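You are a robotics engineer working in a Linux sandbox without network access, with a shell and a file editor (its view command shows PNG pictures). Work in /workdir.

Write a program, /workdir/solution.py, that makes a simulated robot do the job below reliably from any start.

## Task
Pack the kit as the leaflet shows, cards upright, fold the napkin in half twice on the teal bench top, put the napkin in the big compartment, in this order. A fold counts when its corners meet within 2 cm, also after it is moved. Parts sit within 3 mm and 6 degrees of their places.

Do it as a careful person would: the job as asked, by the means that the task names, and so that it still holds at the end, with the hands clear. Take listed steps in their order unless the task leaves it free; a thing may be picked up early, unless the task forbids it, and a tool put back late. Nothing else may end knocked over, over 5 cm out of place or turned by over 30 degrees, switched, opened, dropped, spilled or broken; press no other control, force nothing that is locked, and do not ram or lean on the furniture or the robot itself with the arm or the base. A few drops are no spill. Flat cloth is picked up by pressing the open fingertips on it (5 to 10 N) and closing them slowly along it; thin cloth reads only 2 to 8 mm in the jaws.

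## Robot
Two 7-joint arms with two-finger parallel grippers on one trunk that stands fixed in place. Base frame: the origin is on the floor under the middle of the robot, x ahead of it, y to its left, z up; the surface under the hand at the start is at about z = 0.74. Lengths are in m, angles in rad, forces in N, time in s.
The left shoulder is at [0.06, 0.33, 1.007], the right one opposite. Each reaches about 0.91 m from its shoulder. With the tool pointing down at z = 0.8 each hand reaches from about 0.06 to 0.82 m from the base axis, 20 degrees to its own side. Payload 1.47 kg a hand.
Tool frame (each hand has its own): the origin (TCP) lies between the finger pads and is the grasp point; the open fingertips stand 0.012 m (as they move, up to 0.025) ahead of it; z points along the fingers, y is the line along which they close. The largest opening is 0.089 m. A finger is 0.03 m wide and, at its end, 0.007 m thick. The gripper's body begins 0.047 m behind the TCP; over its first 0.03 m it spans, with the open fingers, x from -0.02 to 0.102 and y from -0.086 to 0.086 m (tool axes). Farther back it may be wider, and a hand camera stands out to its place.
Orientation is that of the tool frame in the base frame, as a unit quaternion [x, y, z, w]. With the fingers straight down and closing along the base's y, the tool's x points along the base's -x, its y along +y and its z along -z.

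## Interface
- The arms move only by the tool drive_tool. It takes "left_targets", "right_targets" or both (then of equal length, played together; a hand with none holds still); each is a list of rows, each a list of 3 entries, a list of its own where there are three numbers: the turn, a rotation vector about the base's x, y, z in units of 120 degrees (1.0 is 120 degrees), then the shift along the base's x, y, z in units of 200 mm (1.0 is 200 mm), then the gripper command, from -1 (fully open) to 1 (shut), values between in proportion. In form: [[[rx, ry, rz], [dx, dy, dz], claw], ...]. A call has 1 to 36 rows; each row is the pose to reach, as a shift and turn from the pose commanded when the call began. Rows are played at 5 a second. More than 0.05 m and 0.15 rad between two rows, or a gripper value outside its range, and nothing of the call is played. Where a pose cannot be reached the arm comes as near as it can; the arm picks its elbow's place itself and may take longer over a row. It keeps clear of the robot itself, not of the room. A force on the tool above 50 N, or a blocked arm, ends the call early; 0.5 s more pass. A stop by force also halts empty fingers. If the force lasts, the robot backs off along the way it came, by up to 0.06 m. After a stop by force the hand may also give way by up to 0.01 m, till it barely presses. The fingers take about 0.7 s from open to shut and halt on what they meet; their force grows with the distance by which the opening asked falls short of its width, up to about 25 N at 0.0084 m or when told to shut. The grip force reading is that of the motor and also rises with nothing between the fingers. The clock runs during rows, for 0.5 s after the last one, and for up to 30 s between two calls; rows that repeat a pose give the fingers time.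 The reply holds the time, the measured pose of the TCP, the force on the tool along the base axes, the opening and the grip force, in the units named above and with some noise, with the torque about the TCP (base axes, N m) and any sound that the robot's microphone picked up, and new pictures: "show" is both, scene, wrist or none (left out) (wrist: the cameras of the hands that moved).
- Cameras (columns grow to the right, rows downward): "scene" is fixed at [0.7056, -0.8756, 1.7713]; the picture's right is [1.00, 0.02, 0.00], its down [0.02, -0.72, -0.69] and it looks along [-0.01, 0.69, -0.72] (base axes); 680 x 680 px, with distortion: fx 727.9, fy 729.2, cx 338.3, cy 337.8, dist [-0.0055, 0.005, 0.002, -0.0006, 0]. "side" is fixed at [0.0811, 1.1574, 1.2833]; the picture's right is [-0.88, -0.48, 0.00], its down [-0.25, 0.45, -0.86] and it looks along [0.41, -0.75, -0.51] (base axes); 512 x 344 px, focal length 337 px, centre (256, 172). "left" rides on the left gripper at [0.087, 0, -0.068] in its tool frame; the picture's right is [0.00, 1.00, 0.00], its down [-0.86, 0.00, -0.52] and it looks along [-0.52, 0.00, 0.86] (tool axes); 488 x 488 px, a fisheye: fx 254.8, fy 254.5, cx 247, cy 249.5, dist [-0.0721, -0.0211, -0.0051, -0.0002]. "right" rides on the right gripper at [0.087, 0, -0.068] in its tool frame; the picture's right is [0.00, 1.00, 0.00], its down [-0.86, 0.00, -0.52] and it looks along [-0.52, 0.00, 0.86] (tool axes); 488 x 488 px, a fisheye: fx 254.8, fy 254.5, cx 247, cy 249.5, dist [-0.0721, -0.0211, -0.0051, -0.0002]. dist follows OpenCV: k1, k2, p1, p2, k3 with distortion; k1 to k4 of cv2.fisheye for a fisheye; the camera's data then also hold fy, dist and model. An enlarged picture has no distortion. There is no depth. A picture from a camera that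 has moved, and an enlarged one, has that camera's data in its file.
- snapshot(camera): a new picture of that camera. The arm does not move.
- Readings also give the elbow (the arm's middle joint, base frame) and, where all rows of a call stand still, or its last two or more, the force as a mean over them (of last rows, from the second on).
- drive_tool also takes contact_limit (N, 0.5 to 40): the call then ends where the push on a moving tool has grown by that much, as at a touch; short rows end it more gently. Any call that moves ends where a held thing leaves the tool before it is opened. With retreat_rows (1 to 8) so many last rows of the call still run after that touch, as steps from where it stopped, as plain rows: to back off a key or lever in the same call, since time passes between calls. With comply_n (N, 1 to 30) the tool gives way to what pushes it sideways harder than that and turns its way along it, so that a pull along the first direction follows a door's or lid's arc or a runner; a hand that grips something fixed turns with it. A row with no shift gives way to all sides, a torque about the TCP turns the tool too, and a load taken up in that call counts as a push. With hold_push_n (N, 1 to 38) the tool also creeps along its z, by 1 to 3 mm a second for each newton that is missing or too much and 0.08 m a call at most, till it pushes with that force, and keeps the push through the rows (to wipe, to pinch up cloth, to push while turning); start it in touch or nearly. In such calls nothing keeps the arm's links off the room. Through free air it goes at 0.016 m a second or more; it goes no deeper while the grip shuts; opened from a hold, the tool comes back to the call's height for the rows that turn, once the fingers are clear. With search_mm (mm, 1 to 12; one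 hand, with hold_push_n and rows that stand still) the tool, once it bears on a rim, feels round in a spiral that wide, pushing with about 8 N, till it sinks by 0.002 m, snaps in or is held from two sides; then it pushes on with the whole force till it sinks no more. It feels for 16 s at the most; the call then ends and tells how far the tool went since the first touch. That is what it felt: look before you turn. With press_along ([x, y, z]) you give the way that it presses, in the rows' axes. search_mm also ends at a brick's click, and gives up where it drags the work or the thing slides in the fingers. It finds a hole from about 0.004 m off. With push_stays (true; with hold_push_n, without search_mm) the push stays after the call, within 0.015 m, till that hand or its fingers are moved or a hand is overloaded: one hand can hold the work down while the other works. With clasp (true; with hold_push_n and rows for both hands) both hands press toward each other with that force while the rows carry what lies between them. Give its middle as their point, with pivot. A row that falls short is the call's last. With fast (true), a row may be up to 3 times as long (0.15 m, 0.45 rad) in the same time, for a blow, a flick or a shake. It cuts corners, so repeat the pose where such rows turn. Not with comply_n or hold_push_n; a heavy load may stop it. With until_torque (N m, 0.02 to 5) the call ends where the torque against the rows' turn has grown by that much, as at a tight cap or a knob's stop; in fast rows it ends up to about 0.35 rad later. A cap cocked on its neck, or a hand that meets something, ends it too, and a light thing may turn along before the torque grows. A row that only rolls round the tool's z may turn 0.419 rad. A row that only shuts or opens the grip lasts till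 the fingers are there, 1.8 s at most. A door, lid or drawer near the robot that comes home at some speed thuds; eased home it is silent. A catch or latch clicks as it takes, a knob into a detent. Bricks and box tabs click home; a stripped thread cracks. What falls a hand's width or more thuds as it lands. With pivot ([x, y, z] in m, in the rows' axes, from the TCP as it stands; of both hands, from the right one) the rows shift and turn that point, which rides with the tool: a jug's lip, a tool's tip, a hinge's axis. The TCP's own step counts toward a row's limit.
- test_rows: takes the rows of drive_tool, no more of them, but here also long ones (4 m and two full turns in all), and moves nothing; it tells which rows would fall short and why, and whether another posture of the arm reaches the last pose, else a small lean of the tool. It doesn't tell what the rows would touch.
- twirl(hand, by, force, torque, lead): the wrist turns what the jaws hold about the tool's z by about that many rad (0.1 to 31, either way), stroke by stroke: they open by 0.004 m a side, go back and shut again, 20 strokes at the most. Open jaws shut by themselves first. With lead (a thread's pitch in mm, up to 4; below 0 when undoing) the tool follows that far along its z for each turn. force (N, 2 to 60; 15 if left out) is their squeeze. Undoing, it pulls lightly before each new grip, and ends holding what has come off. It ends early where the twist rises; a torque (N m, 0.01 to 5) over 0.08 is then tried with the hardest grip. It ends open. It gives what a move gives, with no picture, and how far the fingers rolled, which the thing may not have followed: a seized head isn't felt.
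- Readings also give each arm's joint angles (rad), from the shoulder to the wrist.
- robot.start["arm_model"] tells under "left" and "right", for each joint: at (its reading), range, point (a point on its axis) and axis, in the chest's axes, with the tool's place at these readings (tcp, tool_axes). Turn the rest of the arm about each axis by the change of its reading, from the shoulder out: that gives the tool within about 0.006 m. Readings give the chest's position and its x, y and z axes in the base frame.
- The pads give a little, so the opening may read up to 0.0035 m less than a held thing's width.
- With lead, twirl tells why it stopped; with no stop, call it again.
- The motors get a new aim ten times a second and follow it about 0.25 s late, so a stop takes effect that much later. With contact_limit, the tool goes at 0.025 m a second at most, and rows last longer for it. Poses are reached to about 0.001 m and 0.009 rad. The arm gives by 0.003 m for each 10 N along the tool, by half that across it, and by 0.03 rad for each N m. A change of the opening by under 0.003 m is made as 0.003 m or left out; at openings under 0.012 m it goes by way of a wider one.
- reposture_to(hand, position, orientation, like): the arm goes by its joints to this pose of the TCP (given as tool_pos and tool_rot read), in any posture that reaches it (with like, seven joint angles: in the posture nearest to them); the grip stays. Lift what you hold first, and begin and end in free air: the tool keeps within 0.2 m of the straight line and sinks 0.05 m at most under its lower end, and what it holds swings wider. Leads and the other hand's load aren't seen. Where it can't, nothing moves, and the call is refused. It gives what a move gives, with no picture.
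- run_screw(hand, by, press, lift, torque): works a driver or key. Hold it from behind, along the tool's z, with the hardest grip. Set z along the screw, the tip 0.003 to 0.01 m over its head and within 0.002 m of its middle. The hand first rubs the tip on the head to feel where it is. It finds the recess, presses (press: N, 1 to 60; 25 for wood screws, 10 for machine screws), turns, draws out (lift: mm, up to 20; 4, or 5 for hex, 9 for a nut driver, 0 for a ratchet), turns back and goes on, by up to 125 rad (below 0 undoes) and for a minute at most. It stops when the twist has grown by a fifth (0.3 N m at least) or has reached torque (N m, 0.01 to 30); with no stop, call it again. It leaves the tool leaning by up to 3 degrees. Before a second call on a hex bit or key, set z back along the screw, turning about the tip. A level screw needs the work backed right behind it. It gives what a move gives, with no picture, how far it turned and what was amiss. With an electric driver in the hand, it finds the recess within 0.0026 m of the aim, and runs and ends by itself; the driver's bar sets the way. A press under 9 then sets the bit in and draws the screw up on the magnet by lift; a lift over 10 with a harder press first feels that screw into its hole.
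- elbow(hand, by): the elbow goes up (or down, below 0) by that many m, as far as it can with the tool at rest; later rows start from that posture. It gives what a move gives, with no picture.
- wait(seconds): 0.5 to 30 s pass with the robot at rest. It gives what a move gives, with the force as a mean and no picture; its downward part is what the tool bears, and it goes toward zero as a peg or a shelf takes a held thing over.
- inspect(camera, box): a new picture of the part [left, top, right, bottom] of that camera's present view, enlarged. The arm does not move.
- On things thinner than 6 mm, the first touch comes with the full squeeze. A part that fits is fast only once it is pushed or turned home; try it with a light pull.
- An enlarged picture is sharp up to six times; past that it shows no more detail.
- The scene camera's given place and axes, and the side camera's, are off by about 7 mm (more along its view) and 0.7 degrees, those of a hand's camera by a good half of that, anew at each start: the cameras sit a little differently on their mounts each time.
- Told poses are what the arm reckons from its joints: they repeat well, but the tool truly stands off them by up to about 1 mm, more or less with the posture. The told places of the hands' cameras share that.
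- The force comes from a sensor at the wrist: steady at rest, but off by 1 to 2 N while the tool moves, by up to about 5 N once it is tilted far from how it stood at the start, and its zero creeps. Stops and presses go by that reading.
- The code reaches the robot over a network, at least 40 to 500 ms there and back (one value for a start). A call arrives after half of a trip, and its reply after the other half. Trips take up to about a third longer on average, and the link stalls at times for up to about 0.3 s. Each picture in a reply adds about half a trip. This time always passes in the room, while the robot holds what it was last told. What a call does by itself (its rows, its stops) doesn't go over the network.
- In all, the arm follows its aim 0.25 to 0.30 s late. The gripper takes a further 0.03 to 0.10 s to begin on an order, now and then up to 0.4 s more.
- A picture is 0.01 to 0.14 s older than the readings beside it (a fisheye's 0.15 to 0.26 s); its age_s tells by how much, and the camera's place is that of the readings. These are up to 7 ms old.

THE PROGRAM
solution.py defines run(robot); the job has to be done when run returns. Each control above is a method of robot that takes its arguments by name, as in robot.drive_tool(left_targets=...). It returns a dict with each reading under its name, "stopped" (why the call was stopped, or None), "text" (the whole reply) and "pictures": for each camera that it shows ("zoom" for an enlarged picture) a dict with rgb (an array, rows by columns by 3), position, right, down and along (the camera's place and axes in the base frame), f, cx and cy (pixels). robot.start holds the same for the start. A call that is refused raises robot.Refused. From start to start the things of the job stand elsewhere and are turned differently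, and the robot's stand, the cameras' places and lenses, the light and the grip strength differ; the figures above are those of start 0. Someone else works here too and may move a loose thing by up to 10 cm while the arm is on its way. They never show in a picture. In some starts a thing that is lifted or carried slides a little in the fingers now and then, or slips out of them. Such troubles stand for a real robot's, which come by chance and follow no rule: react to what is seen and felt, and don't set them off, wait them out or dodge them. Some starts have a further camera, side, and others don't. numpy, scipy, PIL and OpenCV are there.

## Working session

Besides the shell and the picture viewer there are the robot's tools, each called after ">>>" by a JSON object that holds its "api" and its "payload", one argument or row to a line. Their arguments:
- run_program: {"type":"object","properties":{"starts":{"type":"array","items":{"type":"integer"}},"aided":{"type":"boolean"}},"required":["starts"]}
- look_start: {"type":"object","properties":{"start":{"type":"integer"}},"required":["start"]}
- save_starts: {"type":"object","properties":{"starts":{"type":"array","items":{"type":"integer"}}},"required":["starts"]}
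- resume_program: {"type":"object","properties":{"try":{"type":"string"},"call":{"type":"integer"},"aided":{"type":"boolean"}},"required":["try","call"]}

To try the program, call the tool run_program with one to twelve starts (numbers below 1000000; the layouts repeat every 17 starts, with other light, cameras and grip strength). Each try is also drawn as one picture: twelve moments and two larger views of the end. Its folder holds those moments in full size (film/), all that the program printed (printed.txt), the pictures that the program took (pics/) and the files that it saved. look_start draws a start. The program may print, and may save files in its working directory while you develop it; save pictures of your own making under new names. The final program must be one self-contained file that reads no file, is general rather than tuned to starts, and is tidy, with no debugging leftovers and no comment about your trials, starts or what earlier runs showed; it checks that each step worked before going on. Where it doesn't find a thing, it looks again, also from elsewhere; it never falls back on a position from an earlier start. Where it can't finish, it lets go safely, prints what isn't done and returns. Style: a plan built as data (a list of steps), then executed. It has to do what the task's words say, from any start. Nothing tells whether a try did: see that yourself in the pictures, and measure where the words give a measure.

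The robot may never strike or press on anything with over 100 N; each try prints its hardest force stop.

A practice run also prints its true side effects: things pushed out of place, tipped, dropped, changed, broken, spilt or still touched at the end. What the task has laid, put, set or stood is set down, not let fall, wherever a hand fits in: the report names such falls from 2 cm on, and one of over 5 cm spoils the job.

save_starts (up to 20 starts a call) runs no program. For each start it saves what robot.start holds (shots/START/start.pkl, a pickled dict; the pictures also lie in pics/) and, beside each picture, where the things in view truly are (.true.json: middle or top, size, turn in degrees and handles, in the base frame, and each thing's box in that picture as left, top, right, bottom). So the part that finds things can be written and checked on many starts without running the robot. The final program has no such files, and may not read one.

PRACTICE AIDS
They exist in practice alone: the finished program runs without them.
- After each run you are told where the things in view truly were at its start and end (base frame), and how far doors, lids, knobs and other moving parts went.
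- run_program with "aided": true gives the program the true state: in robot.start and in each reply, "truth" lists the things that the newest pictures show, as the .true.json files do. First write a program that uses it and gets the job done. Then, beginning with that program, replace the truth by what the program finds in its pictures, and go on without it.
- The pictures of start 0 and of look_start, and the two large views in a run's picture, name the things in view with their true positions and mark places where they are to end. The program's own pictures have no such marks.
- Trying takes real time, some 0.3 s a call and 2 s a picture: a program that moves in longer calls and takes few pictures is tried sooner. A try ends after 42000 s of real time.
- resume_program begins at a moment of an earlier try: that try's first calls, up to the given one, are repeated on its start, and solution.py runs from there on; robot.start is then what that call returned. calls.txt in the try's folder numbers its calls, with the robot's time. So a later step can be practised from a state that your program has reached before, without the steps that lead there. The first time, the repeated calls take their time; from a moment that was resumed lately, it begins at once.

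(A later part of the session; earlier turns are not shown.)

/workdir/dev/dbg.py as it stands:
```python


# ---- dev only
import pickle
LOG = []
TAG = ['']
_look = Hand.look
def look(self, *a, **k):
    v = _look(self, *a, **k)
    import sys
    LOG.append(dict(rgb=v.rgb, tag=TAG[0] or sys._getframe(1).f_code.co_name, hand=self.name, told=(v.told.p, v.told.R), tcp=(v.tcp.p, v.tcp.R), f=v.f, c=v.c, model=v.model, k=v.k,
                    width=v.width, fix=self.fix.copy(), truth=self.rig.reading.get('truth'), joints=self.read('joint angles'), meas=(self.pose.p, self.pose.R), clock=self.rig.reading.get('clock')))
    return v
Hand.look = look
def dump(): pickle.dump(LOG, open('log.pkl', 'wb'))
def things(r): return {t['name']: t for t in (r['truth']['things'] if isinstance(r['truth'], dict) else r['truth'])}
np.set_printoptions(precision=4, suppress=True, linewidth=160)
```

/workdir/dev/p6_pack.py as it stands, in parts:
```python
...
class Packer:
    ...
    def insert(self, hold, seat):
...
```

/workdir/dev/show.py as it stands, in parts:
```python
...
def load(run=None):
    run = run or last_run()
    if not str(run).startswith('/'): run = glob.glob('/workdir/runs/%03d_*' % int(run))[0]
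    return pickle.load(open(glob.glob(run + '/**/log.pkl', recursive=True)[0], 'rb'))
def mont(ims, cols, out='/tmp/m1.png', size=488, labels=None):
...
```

View /tmp/m1.png

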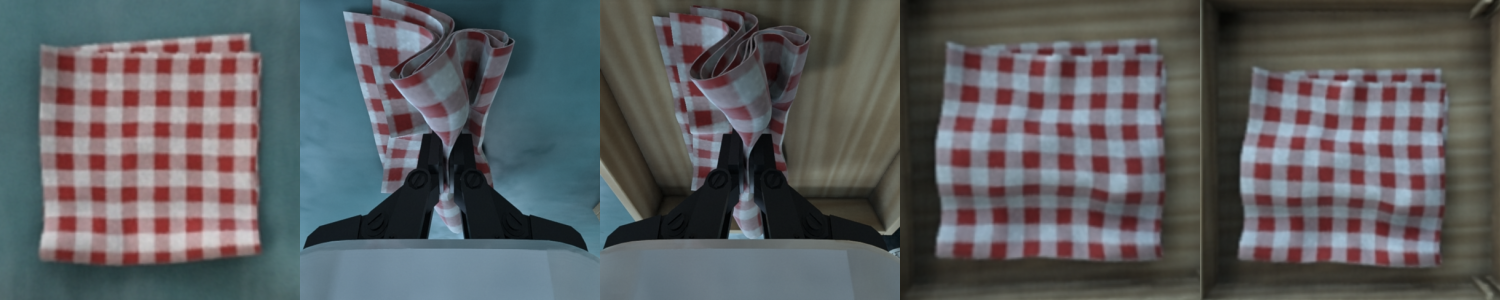

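```bash
cd /workdir && cat > /tmp/a.py <<'E'
import sys; sys.path.insert(0,'/workdir/dev')
from lib import *
L=pickle.load(open(glob.glob('/workdir/runs/053_start17/**/log.pkl',recursive=True)[0],'rb'))
idx=[i for i,l in enumerate(L) if l['tag']=='approach']
print(idx)
mont([L[i]['rgb'] for i in idx][:15],5,size=310)
E
python3 /tmp/a.py; tail -12 $(find runs/053_start21 -name said.txt) | cut -c1-160
```

```text
[18, 19, 21, 23, 28, 33, 38, 43, 48, 53, 58, 63, 64, 66]
 54 == find the napkin 504
 56 seen open [[405,349],[414,43],[721,45],[712,360]]
 56 == fold the napkin once 513
 57  lies 118 0
 59 seen open [[405,349],[414,43],[721,45],[712,360]]
 60  lies 98 0
 62 seen open [[405,349],[414,43],[721,45],[712,360]]
 63  lies 107 0
 65 seen open [[405,349],[414,43],[721,45],[712,360]]
 66  lies 101 0
 68 seen open [[405,349],[414,43],[721,45],[712,360]]
 68 TROUBLE the napkin does not stay where it is
```

View /tmp/m1.png

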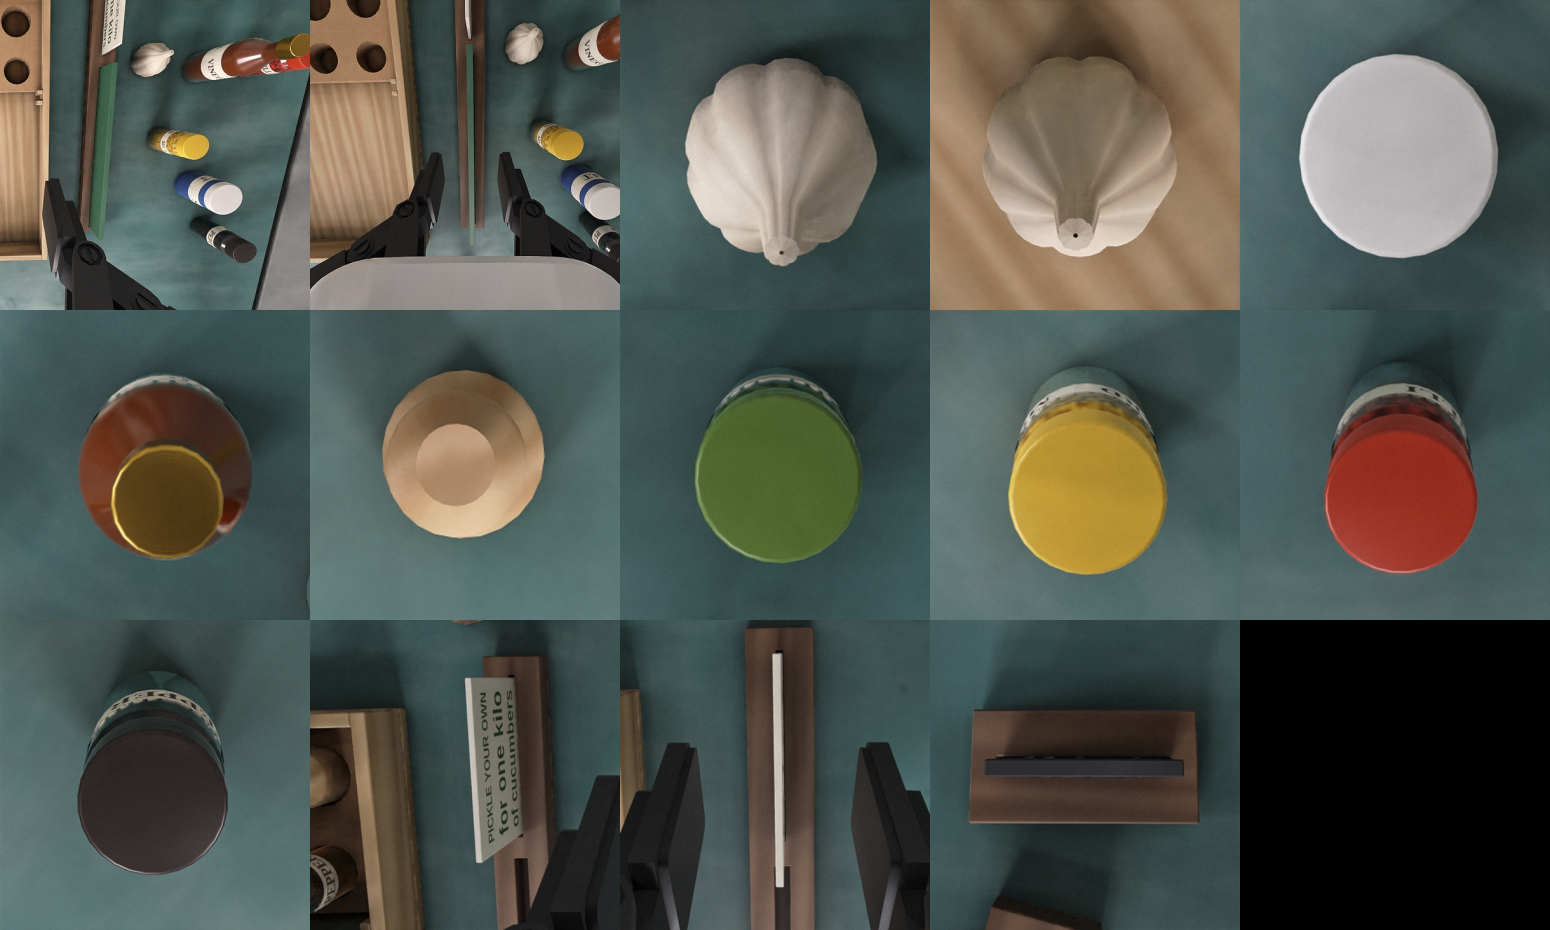

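```bash
cd /workdir; wc -l dev/p*.py dev/full.py dev/dbg.py; cat dev/p0_base.py dev/p1_hand.py
```

```text
  222 dev/p0_base.py
  206 dev/p1_hand.py
  191 dev/p2_edges.py
  104 dev/p3_kit.py
  162 dev/p4_parts.py
   86 dev/p5_plan.py
  318 dev/p6_pack.py
   68 dev/p7_napkin.py
  266 dev/p8_fold.py
   42 dev/p9_job.py
   19 dev/pk.py
   20 dev/plan_t.py
   54 dev/full.py
   17 dev/dbg.py
 1775 total
from functools import cached_property

import cv2
import numpy as np
from scipy.spatial.transform import Rotation

HANDS = ('left', 'right')
BENCH = 0.74
MM = 0.001
UP = np.array([0.0, 0.0, 1.0])
EYE = np.array([0.087, 0.0, -0.068])      # the hand camera in the tool frame
GAZE = np.array([-0.516, 0.0, 0.857])     # its line of sight
OPEN = 0.0887
CRUISE = BENCH + 0.2                      # the TCP's least height on its way
rad = np.radians
norm = np.linalg.norm


class Trouble(Exception):
    """A step that cannot be finished."""


class Slipped(Trouble):
    """What was held has left the fingers."""


class Moved(Trouble):
    """A thing is no longer where it was seen."""


# ---------------------------------------------------------------- geometry

def turn(vector):
    return cv2.Rodrigues(np.array(vector, float))[0]


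def turn_of(matrix):
    return Rotation.from_matrix(matrix).as_rotvec()


def wrap(angle, period=2 * np.pi):
    return (angle + period / 2) % period - period / 2


def heading(angle):
    return np.array([np.cos(angle), np.sin(angle), 0.0])


def bearing(vector):
    return np.arctan2(vector[1], vector[0])


def unit(vectors):
    return vectors / (norm(vectors, axis=-1, keepdims=True) + 1e-12)


class Pose:
    """A place and an attitude; pose @ other chains two, pose(points) maps points."""

    def __init__(self, p=(0, 0, 0), R=np.eye(3)):
        self.p, self.R = np.array(p, float), np.array(R, float)

    def __matmul__(self, other):
        return Pose(self(other.p), self.R @ other.R)

    def __call__(self, points):
        return np.asarray(points, float) @ self.R.T + self.p

    def __add__(self, shift):
        return Pose(self.p + shift, self.R)

    def inv(self):
        return Pose(-self.p @ self.R, self.R.T)

    def nudged(self, x):
        """Shifted by x[:3] and turned by x[3:], both in its own axes."""
        return self @ Pose(x[:3], turn(x[3:6]))

    def at_height(self, z):
        return Pose([self.p[0], self.p[1], z], self.R)

    def toward(self, other, share):
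        return Pose(self.p + share * (other.p - self.p), turn(share * turn_of(other.R @ self.R.T)) @ self.R)

    def gap(self, other):
        return norm(other.p - self.p), norm(turn_of(other.R @ self.R.T))

    @property
    def yaw(self):
        return bearing(self.R[:, 0])


def upright(p, yaw=0.0):
    return Pose(p, turn([0, 0, yaw]))


def tool(p, yaw, tilt=0.0):
    """A tool pose: the camera stands out toward yaw, and the fingers lean that way by tilt."""
    return Pose(p, turn([0, 0, yaw]) @ turn([0, -tilt, 0]) @ np.diag([1.0, -1.0, -1.0]))


def viewpoint(target, yaw, tilt, distance):
    """The tool pose whose camera looks straight at the target."""
    R = tool(target, yaw, tilt).R
    return Pose(np.asarray(target) - R @ (GAZE * distance + EYE), R)


def overhead(target, yaw, height, tilt=0.17):
    """The tool pose whose camera stands straight over the target."""
    R = tool(target, yaw, tilt).R
    return Pose(np.asarray(target) + height * UP - R @ EYE, R)


def corners(low, high):
    return np.array([[x, y, z] for x in (low[0], high[0]) for y in (low[1], high[1]) for z in (low[2], high[2])])


# ---------------------------------------------------------------- cameras

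class View:
    """A picture, its lens, and the poses of the camera and of the hand that took it."""

    def __init__(self, data, hand=None, tcp=None, width=OPEN):
        self.rgb = data['rgb']
        u, _, vt = np.linalg.svd(np.array([data['right'], data['down'], data['along']], float).T)
        self.told = self.eye = Pose(data['position'], u @ vt)
        self.f = np.array([data['f'], data.get('fy', data['f'])])
        self.c = np.array([data['cx'], data['cy']]) - 0.5
        self.model, self.k = data.get('model'), data.get('dist')
        self.hand, self.tcp, self.width = hand, tcp, width

    def bend(self, angle):
        a2 = angle * angle
        return angle * (1 + a2 * (self.k[0] + a2 * (self.k[1] + a2 * (self.k[2] + a2 * self.k[3]))))

    def project(self, points, eye=None):
        eye = eye or self.eye
        local = (np.asarray(points, float) - eye.p) @ eye.R
        xy, z = local[..., :2], local[..., 2:]
        if self.model == 'fisheye':
            r = norm(xy, axis=-1, keepdims=True) + 1e-12
            return xy / r * self.bend(np.minimum(np.arctan2(r, z), 1.35)) * self.f + self.c
        return xy / np.maximum(z, 1e-4) * self.f + self.c

    def inside(self, pixels, margin=3):
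        ok = (pixels.min(-1) > margin) & (pixels[..., 0] < self.rgb.shape[1] - 1 - margin)
        ok &= pixels[..., 1] < self.rgb.shape[0] - 1 - margin
        return ok & (norm(pixels - self.c, axis=-1) < 236 - margin) if self.model == 'fisheye' else ok


def sample(image, pixels):
    """The image's values at an array of pixel positions."""
    flat = np.clip(pixels, -9, 9000).reshape(-1, 2).astype(np.float32)
    count = len(flat)
    flat = np.concatenate([flat, np.zeros((-count % 1024 or 1024, 2), np.float32)]).reshape(-1, 1024, 2)
    values = cv2.remap(image, flat, None, cv2.INTER_LINEAR)
    return values.reshape(-1, *image.shape[2:])[:count].reshape(*pixels.shape[:-1], *image.shape[2:])


# ---------------------------------------------------------------- arms

class Linkage:
    """The joints of one arm, to tell which poses it reaches and in which posture."""

    def __init__(self, model, chest):
        self.zero = np.array(model['at'])
        self.limits = np.array(model['range'])
        self.points = chest(model['point'])
        self.axes = unit(np.array(model['axis'])) @ chest.R.T
        self.tcp = chest @ Pose(model['tcp'], np.array(model['tool_axes']).T)
        self.shoulder = self.points[0]

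    def forward(self, joints):
        """The tool's pose, and the points and axes of the joints."""
        R, p, points, axes = np.eye(3), np.zeros(3), [], []
        for point, axis, angle in zip(self.points, self.axes, joints - self.zero):
            points.append(R @ point + p)
            axes.append(R @ axis)
            R = R @ turn(axis * angle)
            p = points[-1] - R @ point
        return Pose(p, R) @ self.tcp, np.array(points), np.array(axes)

    def spare(self, pose):
        """How much reach is left at this pose, with the wrist on the shoulder's side."""
        way = self.shoulder - pose([0, 0, -0.247])
        along = way @ pose.R[:, 2]
        return 0.649 - np.hypot(along, norm(way - along * pose.R[:, 2]) - 0.076)

    def azimuth(self, point):
        return bearing(np.asarray(point) - self.shoulder)

    def eased(self, pose, spare=0.015):
        """The pose, leaning about the fingertips away from the shoulder as far as the reach needs."""
        tips, leaning = pose([0, 0, 0.023]), pose
        axis = heading(self.azimuth(pose.p) - np.pi / 2)
        for angle in np.arange(0.01, 0.9, 0.01):
            if self.spare(leaning) >= spare:
                break
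            leaning = Pose(tips, turn(angle * axis)) @ (pose + -tips)
        return leaning

    def swing(self, pose):
        """How far the hand is turned from pointing its camera away from the shoulder."""
        return wrap(pose.yaw - self.azimuth(pose.p))

    def posture(self, pose):
        """Joint angles for the pose with the elbow up and the wrist unflipped, or None."""
        start = self.azimuth(pose.p)
        joints = np.array([start * self.axes[0, 2], 0.2, 0, 1.6, 0, 1.2, -self.swing(pose)])
        weights = np.array([1, 1, 0.6, 1, 0.6, 1, 1.5])
        for step in range(70):
            now, points, axes = self.forward(joints)
            error = np.concatenate([pose.p - now.p, 0.3 * turn_of(pose.R @ now.R.T)])
            if step > 35 and norm(error) < 1e-4:
                inside = (joints > self.limits[:, 0] + 0.12) & (joints < self.limits[:, 1] - 0.12)
                return joints if inside.all() else None
            J = np.vstack([np.cross(axes, now.p - points).T, 0.3 * axes.T]) * weights
            inverse = J.T @ np.linalg.inv(J @ J.T + 2e-4 * np.eye(6))
            wish = -0.3 * joints * [0, 0, 1, 0, 1, 0, 0] * (step < 35)
            change = weights * (inverse @ (error - J @ wish) + wish)
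            joints = joints + change * min(1, 0.3 / (abs(change).max() + 1e-9))
        return None


def claw_for(width):
    return float(np.clip(1 - 2 * width / 0.0893, -1, 1))


def easing(count):
    shares = np.arange(1, count + 1) / count
    return shares - 0.2 * np.sin(2 * np.pi * shares) / (2 * np.pi)


def between(start, goals, pace, arm=0.2):
    """Poses from start through the goals, at most pace apart, easing in and out of each leg."""
    poses = []
    for goal in goals:
        length, angle = start.gap(goal)
        count = int(np.ceil(1.2 * max(length / pace, angle / min(0.14, pace / arm), 1e-6)))
        poses += [start.toward(goal, share) for share in easing(count)]
        start = goal
    return poses


def row(start, pose, claw):
    return [(turn_of(pose.R @ start.R.T) / rad(120)).tolist(), ((pose.p - start.p) / 0.2).tolist(), float(claw)]


class Hand:
    """One arm with its gripper and camera."""

    def __init__(self, rig, name):
        start = rig.robot.start
        self.rig, self.robot, self.name = rig, rig.robot, name
        chest = Pose(start['chest position'], np.array(start['chest axes']).T)
        self.arm = Linkage(start['arm_model'][name], chest)
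        self.side = 1 if name == 'left' else -1
        self.rest = tool([0.4, 0.6 * self.side, 1.05], 0.6 * self.side, 0.1)
        self.claw = -1.0
        self.lens = View(start['pictures'][name])
        self.mount = self.pose.inv() @ self.lens.told
        self.fix = np.zeros(6)

    def read(self, what):
        return np.array(self.rig.reading[f'{self.name}_{what}'])

    @property
    def pose(self):
        return Pose(self.read('tool_pos'), Rotation.from_quat(self.read('tool_rot')).as_matrix())

    @property
    def width(self):
        return float(self.read('gripper_width'))

    def play(self, poses, claws=None, **options):
        return self.rig.play({self: poses}, {self: claws} if claws is not None else {}, **options)

    def move(self, *goals, pace=0.045, hold=0, **options):
        return self.play(between(self.pose, goals, pace) + [goals[-1]] * hold, **options)

    def route(self, goal, height=CRUISE):
        """Three stations to the goal: up clear of the bench, half way round, and over the goal."""
        first, last = (pose.at_height(max(pose.p[2], height)) for pose in (self.pose, goal))
        half = first.toward(last, 0.5)
        swings = self.arm.swing(first), self.arm.swing(last)
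        if abs(swings[0] - swings[1]) > 2:
            half = tool(half.p, self.arm.azimuth(half.p) + np.mean(swings))
        return [self.arm.eased(pose) for pose in (first, half, last)]

    def travel(self, stations, pace=0.045):
        """Goes through the stations in short legs, and undoes any twist that the upper arm gathers on the way."""
        for station in stations:
            start = self.pose
            count = int(start.gap(station)[0] / 0.22) + 1
            for k in range(count):
                pose = self.arm.eased(start.toward(station, (k + 1) / count))
                stopped = self.move(pose, pace=pace)
                if self.wound and 'left the tool' not in (stopped or ''):
                    stopped = self.unwind(pose)
                if stopped and 'out of reach' not in stopped:
                    return stopped
        return stopped

    def go(self, goal, hold=0):
        """Takes the empty hand to the goal over the tops of things."""
        self.travel(self.route(goal))
        return self.move(goal, hold=hold)

    @property
    def wound(self):
        joints = self.read('joint angles')
        return abs(joints[2]) > (1.0 if joints[1] < 0.3 else 1.6) or abs(joints[4]) > 2.1

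    def unwind(self, goal):
        """Rises, takes a plain posture well over the goal, and comes down on it."""
        high = self.arm.eased(goal.at_height(max(goal.p[2], BENCH + 0.27)))
        self.move(self.arm.eased(self.pose.at_height(high.p[2])))
        before = self.read('joint angles')
        ok = self.reposture(high)
        say(' UNWIND', self.name, ok, np.degrees(before).round(), np.degrees(self.read('joint angles')).round())
        return self.move(high, goal)

    def grip(self, width):
        """Sets the opening; a width of 0 squeezes with the full force."""
        return self.rig.grip([self], width)

    def reposture(self, pose):
        joints = self.arm.posture(pose)
        if joints is None:
            return False
        try:
            self.rig.note(self.robot.reposture_to(
                hand=self.name, position=pose.p.tolist(), like=joints.tolist(),
                orientation=Rotation.from_matrix(pose.R).as_quat().tolist()))
        except self.robot.Refused:
            return False
        return True

    def park(self):
        if self.pose.gap(self.rest)[0] > 0.02:
            self.go(self.rest)

    def look(self, points=None, pad=5):
        """A new picture from this hand: the whole fisheye, or enlarged round the points."""
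        if points is None:
            data = self.rig.note(self.robot.snapshot(camera=self.name))['pictures'][self.name]
        else:
            pixels = self.lens.project(points, (self.pose @ self.mount).nudged(self.fix))
            middle = np.clip((pixels.min(0) + pixels.max(0)) / 2, 60, 428)
            half = np.clip(np.ptp(pixels, axis=0).max() / 2 + pad, 30, 150)
            box = np.clip([middle - half, middle + half], 0, 488).ravel().astype(int).tolist()
            data = self.rig.note(self.robot.inspect(camera=self.name, box=box))['pictures']['zoom']
        view = View(data, self, None, self.width)
        view.tcp = view.told @ self.mount.inv()
        view.eye = view.told.nudged(self.fix)
        return view


class Rig:
    """The robot with its latest readings."""

    def __init__(self, robot):
        self.robot, self.reading = robot, dict(robot.start)
        self.left, self.right = self.hands = [Hand(self, name) for name in HANDS]

    def other(self, hand):
        return self.left if hand is self.right else self.right

    def note(self, reply):
        self.reading.update(reply)
        return reply

    def play(self, paths, claws, **options):
        """Drives each hand through its poses, one a row; tells why that ended early, if it did."""
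        starts = {hand: hand.pose for hand in paths}
        steps = {hand: [(starts[hand], hand.claw)] for hand in paths}
        for k, poses in enumerate(zip(*paths.values())):
            gaps = np.array([steps[hand][-1][0].gap(pose) for hand, pose in zip(paths, poses)])
            count = int((gaps / [0.049, 0.147]).max()) + 1
            for hand, pose in zip(paths, poses):
                last, claw = steps[hand][-1][0], claws[hand][k] if hand in claws else hand.claw
                steps[hand] += [(last.toward(pose, (j + 1) / count), claw) for j in range(count)]
        for first in range(1, max(map(len, steps.values())), 36):
            rows = {}
            for hand in paths:
                part = steps[hand][first:first + 36]
                rows[hand.name + '_targets'] = [row(starts[hand], pose, claw) for pose, claw in part]
                starts[hand], hand.claw = part[-1]
            reply = self.note(self.robot.drive_tool(**rows, **options))
            short = [str(value) for key, value in reply.items() if 'out of reach' in key]
            if reply['stopped'] or short:
                return reply['stopped'] or 'out of reach: ' + short[0]
        return None

    def move(self, goals, pace=0.045, hold=0, **options):
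        """Moves the hands together, each through its own list of goals."""
        paths = {hand: [hand.pose] for hand in goals}
        for leg in zip(*goals.values()):
            count = max(len(between(paths[hand][-1], [goal], pace)) for hand, goal in zip(goals, leg))
            for hand, goal in zip(goals, leg):
                paths[hand] += [paths[hand][-1].toward(goal, share) for share in easing(count)]
        return self.play({hand: path[1:] + path[-1:] * hold for hand, path in paths.items()}, {}, **options)

    def go(self, goals, hold=0):
        """Takes the hands to their goals over the tops of things."""
        return self.move({hand: hand.route(goal) + [goal] for hand, goal in goals.items()}, hold=hold)

    def grip(self, hands, width, rows=2):
        return self.play({hand: [hand.pose] * rows for hand in hands}, {hand: [claw_for(width)] * rows for hand in hands})

    def carry(self, grips, frames):
        """Takes the hands along with a moving frame, in which grips gives their poses."""
        return self.play({hand: [hand.arm.eased(frame @ grip) for frame in frames] for hand, grip in grips.items()}, {})

    def wake(self):
        for hand in self.hands:
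            hand.reposture(hand.rest)

    def withdraw(self):
        """Sets down whatever the hands still hold, lets go of it, and parks them."""
        holding = [hand for hand in self.hands if hand.claw > 0.95 and hand.width > 0.001]
        if holding:
            drop = min(hand.pose.p[2] for hand in holding) - BENCH - 0.03
            self.move({hand: [hand.pose + -max(drop, 0.001) * UP] for hand in holding}, pace=0.006, contact_limit=4)
        for hand in holding:
            hand.grip(min(hand.width + 0.012, OPEN))
        for hand in self.hands:
            hand.park()
```

```bash
cd /workdir; cat dev/p2_edges.py dev/p3_kit.py
```

```text
# ---------------------------------------------------------------- fitting outlines to pictures

def edge(a, b, outward, sign=0, step=0.004):
    """Rows of point, tangent, outward direction and sign (+1: brighter outward, 0: either)."""
    a, b = np.array(a, float), np.array(b, float)
    count = max(2, int(norm(b - a) / step))
    points = a + (b - a) * ((np.arange(count) + 0.5) / count)[:, None]
    return np.hstack([points, np.tile([*unit(b - a), *outward, sign], (count, 1))])


def ring(centre, radius, sign=0, count=28):
    angles = (np.arange(count) + 0.3) * 2 * np.pi / count
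    out = np.stack([np.cos(angles), np.sin(angles), 0 * angles], 1)
    return np.hstack([centre + radius * out, np.cross(UP, out), out, np.full((count, 1), sign)])


def gripper_mask(view):
    """The pixels that the hand's own fingers and body may cover."""
    half = view.width / 2
    tip = fingertip(view.width) + 0.0015
    lumps = [corners([-0.04, -0.05, -0.09], [0.022, 0.05, -0.042])]
    for side in (-1, 1):
        lumps += [corners([-0.0165, half - 0.001, tip - 0.04], [0.0165, half + 0.0082, tip]) * [1, side, 1],
                  corners([-0.012, half, tip - 0.05], [0.012, half + 0.014, tip - 0.018]) * [1, side, 1],
                  corners([-0.02, half - 0.002, -0.06], [0.02, half + 0.03, tip - 0.036]) * [1, side, 1]]
    return cover(view, [view.tcp(lump) for lump in lumps])


def fingertip(width):
    """How far the fingertips stand ahead of the TCP."""
    return np.sqrt(0.055 ** 2 - (width / 2 - 0.01) ** 2) - 0.031


def tips_at(point, yaw, tilt, width):
    """The tool pose that has the fingertips just on this point."""
    pose = tool(point, yaw, tilt)
    return pose + (0.015 * abs(np.sin(tilt)) * UP - fingertip(width) * pose.R[:, 2])


def cover(view, lumps, mask=None):
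    """Marks the pixels covered by convex lumps, each given by its corners."""
    mask = np.zeros(view.rgb.shape[:2], np.uint8) if mask is None else mask
    for lump in lumps:
        lump = np.vstack([lump, (lump + np.roll(lump, 1, 0)) / 2, (lump + np.roll(lump, 2, 0)) / 2])
        ahead = (lump - view.eye.p) @ view.eye.R[:, 2] > 0.01
        if ahead.sum() > 2:
            pixels = np.clip(view.project(lump[ahead]), -4000, 4000)
            cv2.fillConvexPoly(mask, cv2.convexHull(pixels.round().astype(np.int32)), 1)
    return mask


def across(view, rows, eye, mask):
    """The rows of an outline that can be seen, with their pixels, normals and pixels per metre."""
    pixels = view.project(rows[:, :3], eye)
    along = unit(view.project(rows[:, :3] + 1e-4 * rows[:, 3:6], eye) - pixels)
    normals = along[:, ::-1] * [-1, 1]
    outward = ((view.project(rows[:, :3] + 1e-4 * rows[:, 6:9], eye) - pixels) * normals).sum(1)
    normals *= np.where(outward < 0, -1, 1)[:, None]
    seen = view.inside(pixels, 5) & (sample(mask, pixels) == 0) & ((rows[:, :3] - eye.p) @ eye.R[:, 2] > 0.02)
    scale = view.f[0] / np.median(norm(rows[:, :3] - eye.p, axis=1)) if len(rows) else 1.0
    return rows[seen], pixels[seen], normals[seen], scale


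def contrast(change, signs):
    """The strength of an edge from the change of colour over it."""
    either = norm(change, axis=-1) / np.sqrt(3)
    return np.where(signs == 0, either, signs * change.mean(-1))


def trace(view, rows, eye, mask, reach):
    """Looks for the picture's edge within reach (m) of each point of the outline."""
    rows, pixels, normals, scale = across(view, rows, eye, mask)
    reach = max(reach * scale, 2.5)
    step = max(0.5, reach / 16)
    image = cv2.GaussianBlur(view.rgb.astype(np.float32), (0, 0), max(0.7, step))
    offsets = np.arange(-int(reach / step) - 2, int(reach / step) + 3) * step
    line = pixels[:, None] + normals[:, None] * offsets[:, None]
    sideways = 1.5 * normals[:, None, ::-1] * [-1, 1]
    colours = sum(sample(image, line + k * sideways) for k in (-1, 0, 1)) / 3
    change = (colours[:, 3:] - colours[:, :-3]) * 120 / (colours[:, 3:] + colours[:, :-3] + 60).mean(-1, keepdims=True)
    strength = contrast(change, rows[:, 9:10])
    offsets = (offsets[3:] + offsets[:-3]) / 2
    peaks = strength[:, 1:-1] * (strength[:, 1:-1] >= np.maximum(strength[:, :-2], strength[:, 2:]))
    best = (np.sqrt(np.maximum(peaks, 0)) * np.exp(-(offsets[1:-1] / reach) ** 2)).argmax(1) + 1
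    a, b, c = (strength[np.arange(len(best)), best + k] for k in (-1, 0, 1))
    shift = offsets[best] + step * np.clip((a - c) / np.minimum(2 * (a - 2 * b + c), -1e-6), -1, 1)
    weight = np.clip((b - 2.5) / 5, 0, 1) * (b >= np.maximum(a, c))
    return rows[:, :3], pixels + normals * shift[:, None], normals, weight, scale


def fit(terms, spread, reaches, start=None):
    """Finds the small changes x that lay outlines onto the edges in pictures.

    A term is (view, mask, outline, eye): eye(x) is the camera's pose in the outline's frame, and
    outline(eye) the rows to look for. spread tells how far each entry of x may be from zero.
    Returns x, the share of the outlines that was met, and how many points were in view.
    """
    spread = np.array(spread, float)
    x = np.zeros(len(spread)) if start is None else np.array(start, float)
    for reach in reaches:
        marks = [trace(view, outline(eye(x)), eye(x), mask, reach) for view, mask, outline, eye in terms]
        weights = np.concatenate([mark[3] for mark in marks])
        scales = np.concatenate([np.full(len(mark[3]), mark[4]) for mark in marks])
        if len(weights) < 8:
            return x, 0.0, len(weights)

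        def misses(x):
            return np.concatenate([((view.project(mark[0], eye(x)) - mark[1]) * mark[2]).sum(1)
                                   for (view, _, _, eye), mark in zip(terms, marks)])

        miss = misses(x)
        J = np.stack([(misses(x + 1e-5 * e) - miss) / 1e-5 for e in np.eye(len(x))], 1)
        change = np.zeros(len(x))
        for softness in (1, 0.5, 0.25, 0.25):
            w = weights / (1 + ((miss + J @ change) / np.maximum(0.6, softness * reach * scales)) ** 2) ** 2
            change = -np.linalg.solve(J.T @ (J * w[:, None]) + np.diag(spread ** -2), J.T @ (w * miss) + x / spread ** 2)
        x = x + change
    met = (weights > 0.2) & (abs(miss + J @ change) < np.maximum(1.0, 0.0005 * scales))
    return x, met.mean(), len(met)


# ---------------------------------------------------------------- colours

def tones(view):
    """Each pixel's redness, blueness and brightness in logarithms, relative to the bench top."""
    logs = np.log(cv2.GaussianBlur(view.rgb.astype(np.float32), (0, 0), 0.7) + 10)
    tone = np.dstack([logs[..., 0] - logs[..., 1], logs[..., 2] - logs[..., 1], logs.mean(2)])
    spots = tone[::4, ::4].reshape(-1, 3)
    teal = spots[(spots[:, 0] < -0.2) & (spots[:, 1] > -0.22)]
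    return tone - (np.median(teal, 0) if len(teal) > 50 else np.median(spots, 0))


def likeness(tone, colour):
    """From 0 to 1, how well the tones agree with a colour given as ranges."""
    low, high = np.array(colour).T
    return np.exp(-((np.maximum(0, np.maximum(low - tone, tone - high)) / [0.07, 0.07, 0.14]) ** 2).sum(-1))


class Chart:
    """What several views show over a part of the bench, as maps at chosen heights."""

    def __init__(self, views, low, high, cell=0.003):
        self.cell = cell
        xs, ys = (np.arange(low[k], high[k], cell) for k in (0, 1))
        self.grid = np.stack([*np.meshgrid(xs, ys, indexing='ij'), np.full((len(xs), len(ys)), BENCH)], -1)
        self.views = [(view, tones(view), gripper_mask(view)) for view in views]
        self.layers = {}

    def seen(self, height):
        """For each view, the tones of the cells at this height and which cells it shows."""
        if height not in self.layers:
            self.layers[height] = []
            for view, tone, mask in self.views:
                pixels = view.project(self.grid + height * UP)
                seen = view.inside(pixels) & (sample(mask, pixels) == 0)
                self.layers[height].append((sample(tone, pixels), seen))
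        return self.layers[height]

    def layer(self, height, colour):
        """How much the views agree that each cell at this height has the colour."""
        votes = sum(likeness(tone, colour) * seen for tone, seen in self.seen(height))
        count = sum(seen for _, seen in self.seen(height))
        return ((votes / np.maximum(count, 1.15)) ** 2).astype(np.float32)

    def stencil(self, size, yaw):
        """Averages over a disc (one size) or rectangle (two), less a band round it."""
        reach = int((norm(size) / 2 + 0.02) / self.cell)
        spots = np.stack(np.meshgrid(*[np.arange(-reach, reach + 1) * self.cell] * 2, indexing='ij'), -1)
        if len(size) == 1:
            beyond = norm(spots, axis=-1) - size[0] / 2
        else:
            beyond = (abs(spots @ turn([0, 0, yaw])[:2, :2]) - np.array(size) / 2).max(-1)
        inner = np.clip(0.5 - beyond / self.cell, 0, 1)
        band = (beyond > 0.003) & (beyond < 0.013)
        return (inner / inner.sum() - band / band.sum()).astype(np.float32)

    def guesses(self, patches, count, allowed=None):
        """The likeliest poses of a thing with these patches (height, colour, size), with their scores."""
        yaws = [0.0] if len(patches[0][2]) == 1 else rad(np.arange(-90, 90, 3))
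        maps = [self.layer(height, colour) for height, colour, _ in patches]
        scores = np.array([sum(cv2.filter2D(layer, -1, self.stencil(patch[2], yaw), borderType=cv2.BORDER_CONSTANT)
                               for layer, patch in zip(maps, patches)) / len(maps) for yaw in yaws])
        best = scores.max(0) * (1 if allowed is None else allowed)
        found = []
        for _ in range(count):
            cell = np.unravel_index(best.argmax(), best.shape)
            found.append((upright(self.grid[cell], yaws[scores[:, cell[0], cell[1]].argmax()]), float(best[cell])))
            best[norm(self.grid - self.grid[cell], axis=-1) < 0.02] = -1
        return found


# ---------------------------------------------------------------- the kit

# Colours as ranges of redness, blueness and brightness relative to the bench top.
GREEN = ((0.0, 0.2), (-0.8, -0.38), (-0.1, 0.7))
YELLOW = ((0.38, 0.55), (-1.1, -0.55), (0.2, 0.8))
RED = ((0.85, 1.5), (-0.42, -0.12), (-0.35, 0.3))
BLACK = ((0.28, 0.4), (-0.05, 0.03), (-0.95, -0.25))
WHITE = ((0.22, 0.34), (-0.03, 0.04), (0.7, 1.1))
IVORY = ((0.27, 0.37), (-0.14, -0.07), (0.0, 0.9))
WOOD = ((0.4, 0.53), (-0.3, -0.19), (-0.15, 0.7))
GOLD = ((0.42, 0.58), (-0.92, -0.62), (-0.55, 0.35))
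AMBER = ((0.56, 0.9), (-0.6, -0.14), (-0.8, 0.05))
FOREST = ((-0.16, 0.08), (-0.23, -0.14), (-0.95, 0.1))
PAPER = ((0.22, 0.37), (-0.14, 0.04), (0.0, 1.1))
WALNUT = ((0.4, 0.56), (-0.18, -0.07), (-0.8, -0.15))

# The box's frame: x runs toward the holes, y to the left, and z starts on the bench.
FLOOR, TRAY, RIM, LEDGE = 0.006, 0.0222, 0.036, 0.0175
BACK_ROW, FRONT_ROW, PITCH = 0.1442, 0.0883, 0.053
HOLES = ([(BACK_ROW, (1.5 - k) * PITCH, r) for k, r in enumerate((0.021, 0.021, 0.019, 0.0175))]
         + [(FRONT_ROW, (1.5 - k) * PITCH, 0.016) for k in range(4)])
SLOT_LINE = -0.1729
SLOTS = ((0.0359, 0.0916, 0.004), (-0.0577, 0.0495, 0.005))     # middle, length, width
GUIDE_LINE = 0.0555
BAY = np.array([-0.055, 0.0, FLOOR])                            # the middle of the big compartment
RACK = 0.016                                                    # the height of the cards' racks on the bench
BOX_PATCHES = [(0.03, WOOD, (0.346, 0.236))]


def box_rows():
    far, near, half, wall = 0.18, -0.1656, 0.11775, 0.0075
    rows = [ring([x, y, TRAY], r, 1) for x, y, r in HOLES]
    for x, out in ((far, 1), (near, -1)):
        rows += [edge([x, -0.114, RIM], [x, 0.114, RIM], [out, 0, 0], -1, 0.006),
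                 edge([x - out * wall, -0.105, RIM], [x - out * wall, 0.105, RIM], [-out, 0, 0], -1, 0.006)]
    for out in (-1, 1):
        rows += [edge([near + 0.004, out * half, z], [far - 0.004, out * half, z], [0, out, 0], sign, 0.006)
                 for z, sign in ((RIM, -1), (0, 0))]
        for y, length, width in SLOTS:
            x, end = SLOT_LINE + out * width / 2, y + out * length / 2
            rows += [edge([x, y - length / 2 + 0.002, LEDGE], [x, y + length / 2 - 0.002, LEDGE], [out, 0, 0], 1, 0.003),
                     edge([SLOT_LINE - 0.001, end, LEDGE], [SLOT_LINE + 0.001, end, LEDGE], [0, out, 0], 1, 0.0006)]
    return np.vstack(rows)


BOX_ROWS = box_rows()


def box_outline(eye):
    """The box's edges that stand out from this place: its silhouette, holes and slots."""
    points, sight = BOX_ROWS[:, :3], eye.p - BOX_ROWS[:, :3]
    at_rim = points + sight * ((RIM - points[:, 2]) / sight[:, 2])[:, None]
    facing = (sight * BOX_ROWS[:, 6:9]).sum(1)
    rim = (points[:, 2] == RIM) & (facing < -0.005 * (BOX_ROWS[:, 7] == 0))
    foot = (points[:, 2] == 0) & (facing >= 0)
    hole = (points[:, 2] == TRAY) & (at_rim[:, 0] < 0.170) & (abs(at_rim[:, 1]) < 0.108)
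    slot = (points[:, 2] == LEDGE) & (at_rim[:, 0] < -0.1675)
    return BOX_ROWS[rim | foot | hole | slot]


def finger_rows(width):
    """The edges of the fingers against the background, in the tool frame."""
    half, tip = width / 2, 0.0187
    rows = []
    for s in (-1, 1):
        rows += [edge([0.015, s * (half + 0.007), tip - 0.014], [0.015, s * (half + 0.007), tip - 0.001], [0, s, 0], 1, 0.0006),
                 edge([0.015, s * (half + 0.0026), tip], [0.015, s * (half + 0.0064), tip], [0, 0, 1], 1, 0.0002)]
    return np.vstack(rows)


def flat(x):
    """A change of (x, y, yaw) as a nudge of a pose."""
    return [x[0], x[1], 0, 0, 0, x[2]]


def find_box(view, last=None):
    """The box's pose from one wide picture, or None; the search also starts from where it was last seen."""
    best, mask = (0.45, None), gripper_mask(view)
    blobs = Chart([view], (0.2, -0.55), (1.0, 0.45), 0.005).guesses(BOX_PATCHES, 2)
    guesses = [pose.nudged(flat([0, 0, yaw])).nudged(flat([-0.007, 0, 0])) for pose, _ in blobs for yaw in (0, np.pi)]
    for guess in guesses + [last] * bool(last):
        term = (view, mask, box_outline, lambda x: guess.nudged(flat(x)).inv() @ view.eye.nudged(x[3:]))
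        x, met, count = fit([term], [0.01, 0.01, 0.05] + [0.003] * 6, (0.012, 0.008, 0.005, 0.003))
        if met > best[0] and count > 150:
            best = (met, guess.nudged(flat(x)))
    return best[1]


def solve_mount(views, finger_view, box):
    """The camera's offset from its told place, the box's pose, and how well both outlines were met."""
    def box_eye(k, view):
        return lambda x: box.nudged([*x[6:9], 0, 0, x[9]]).inv() @ view.told.nudged(x[:6] + x[10 + 6 * k:16 + 6 * k])

    spread = [0.005] * 3 + [0.007] * 3 + [0.01, 0.01, 0.0005, 0.03] + ([0.0003] * 3 + [0.0004] * 3) * len(views)
    terms = [(view, gripper_mask(view), box_outline, box_eye(k, view)) for k, view in enumerate(views)]
    x, _, _ = fit(terms, spread, (0.009, 0.007, 0.005, 0.003, 0.002))
    rows, clear = finger_rows(finger_view.width), np.zeros(finger_view.rgb.shape[:2], np.uint8)
    mount = finger_view.tcp.inv() @ finger_view.told
    terms.append((finger_view, clear, lambda eye: rows, lambda x: mount.nudged(x[:6])))
    x, met, _ = fit(terms, spread, (0.003, 0.002, 0.0015, 0.001), x)
    fingers_met = fit([(finger_view, clear, lambda eye: rows, lambda _: mount.nudged(x[:6]))], [1], [0.001])[1]
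    return x[:6], box.nudged([*x[6:8], 0, 0, 0, x[9]]), min(met, fingers_met)
```

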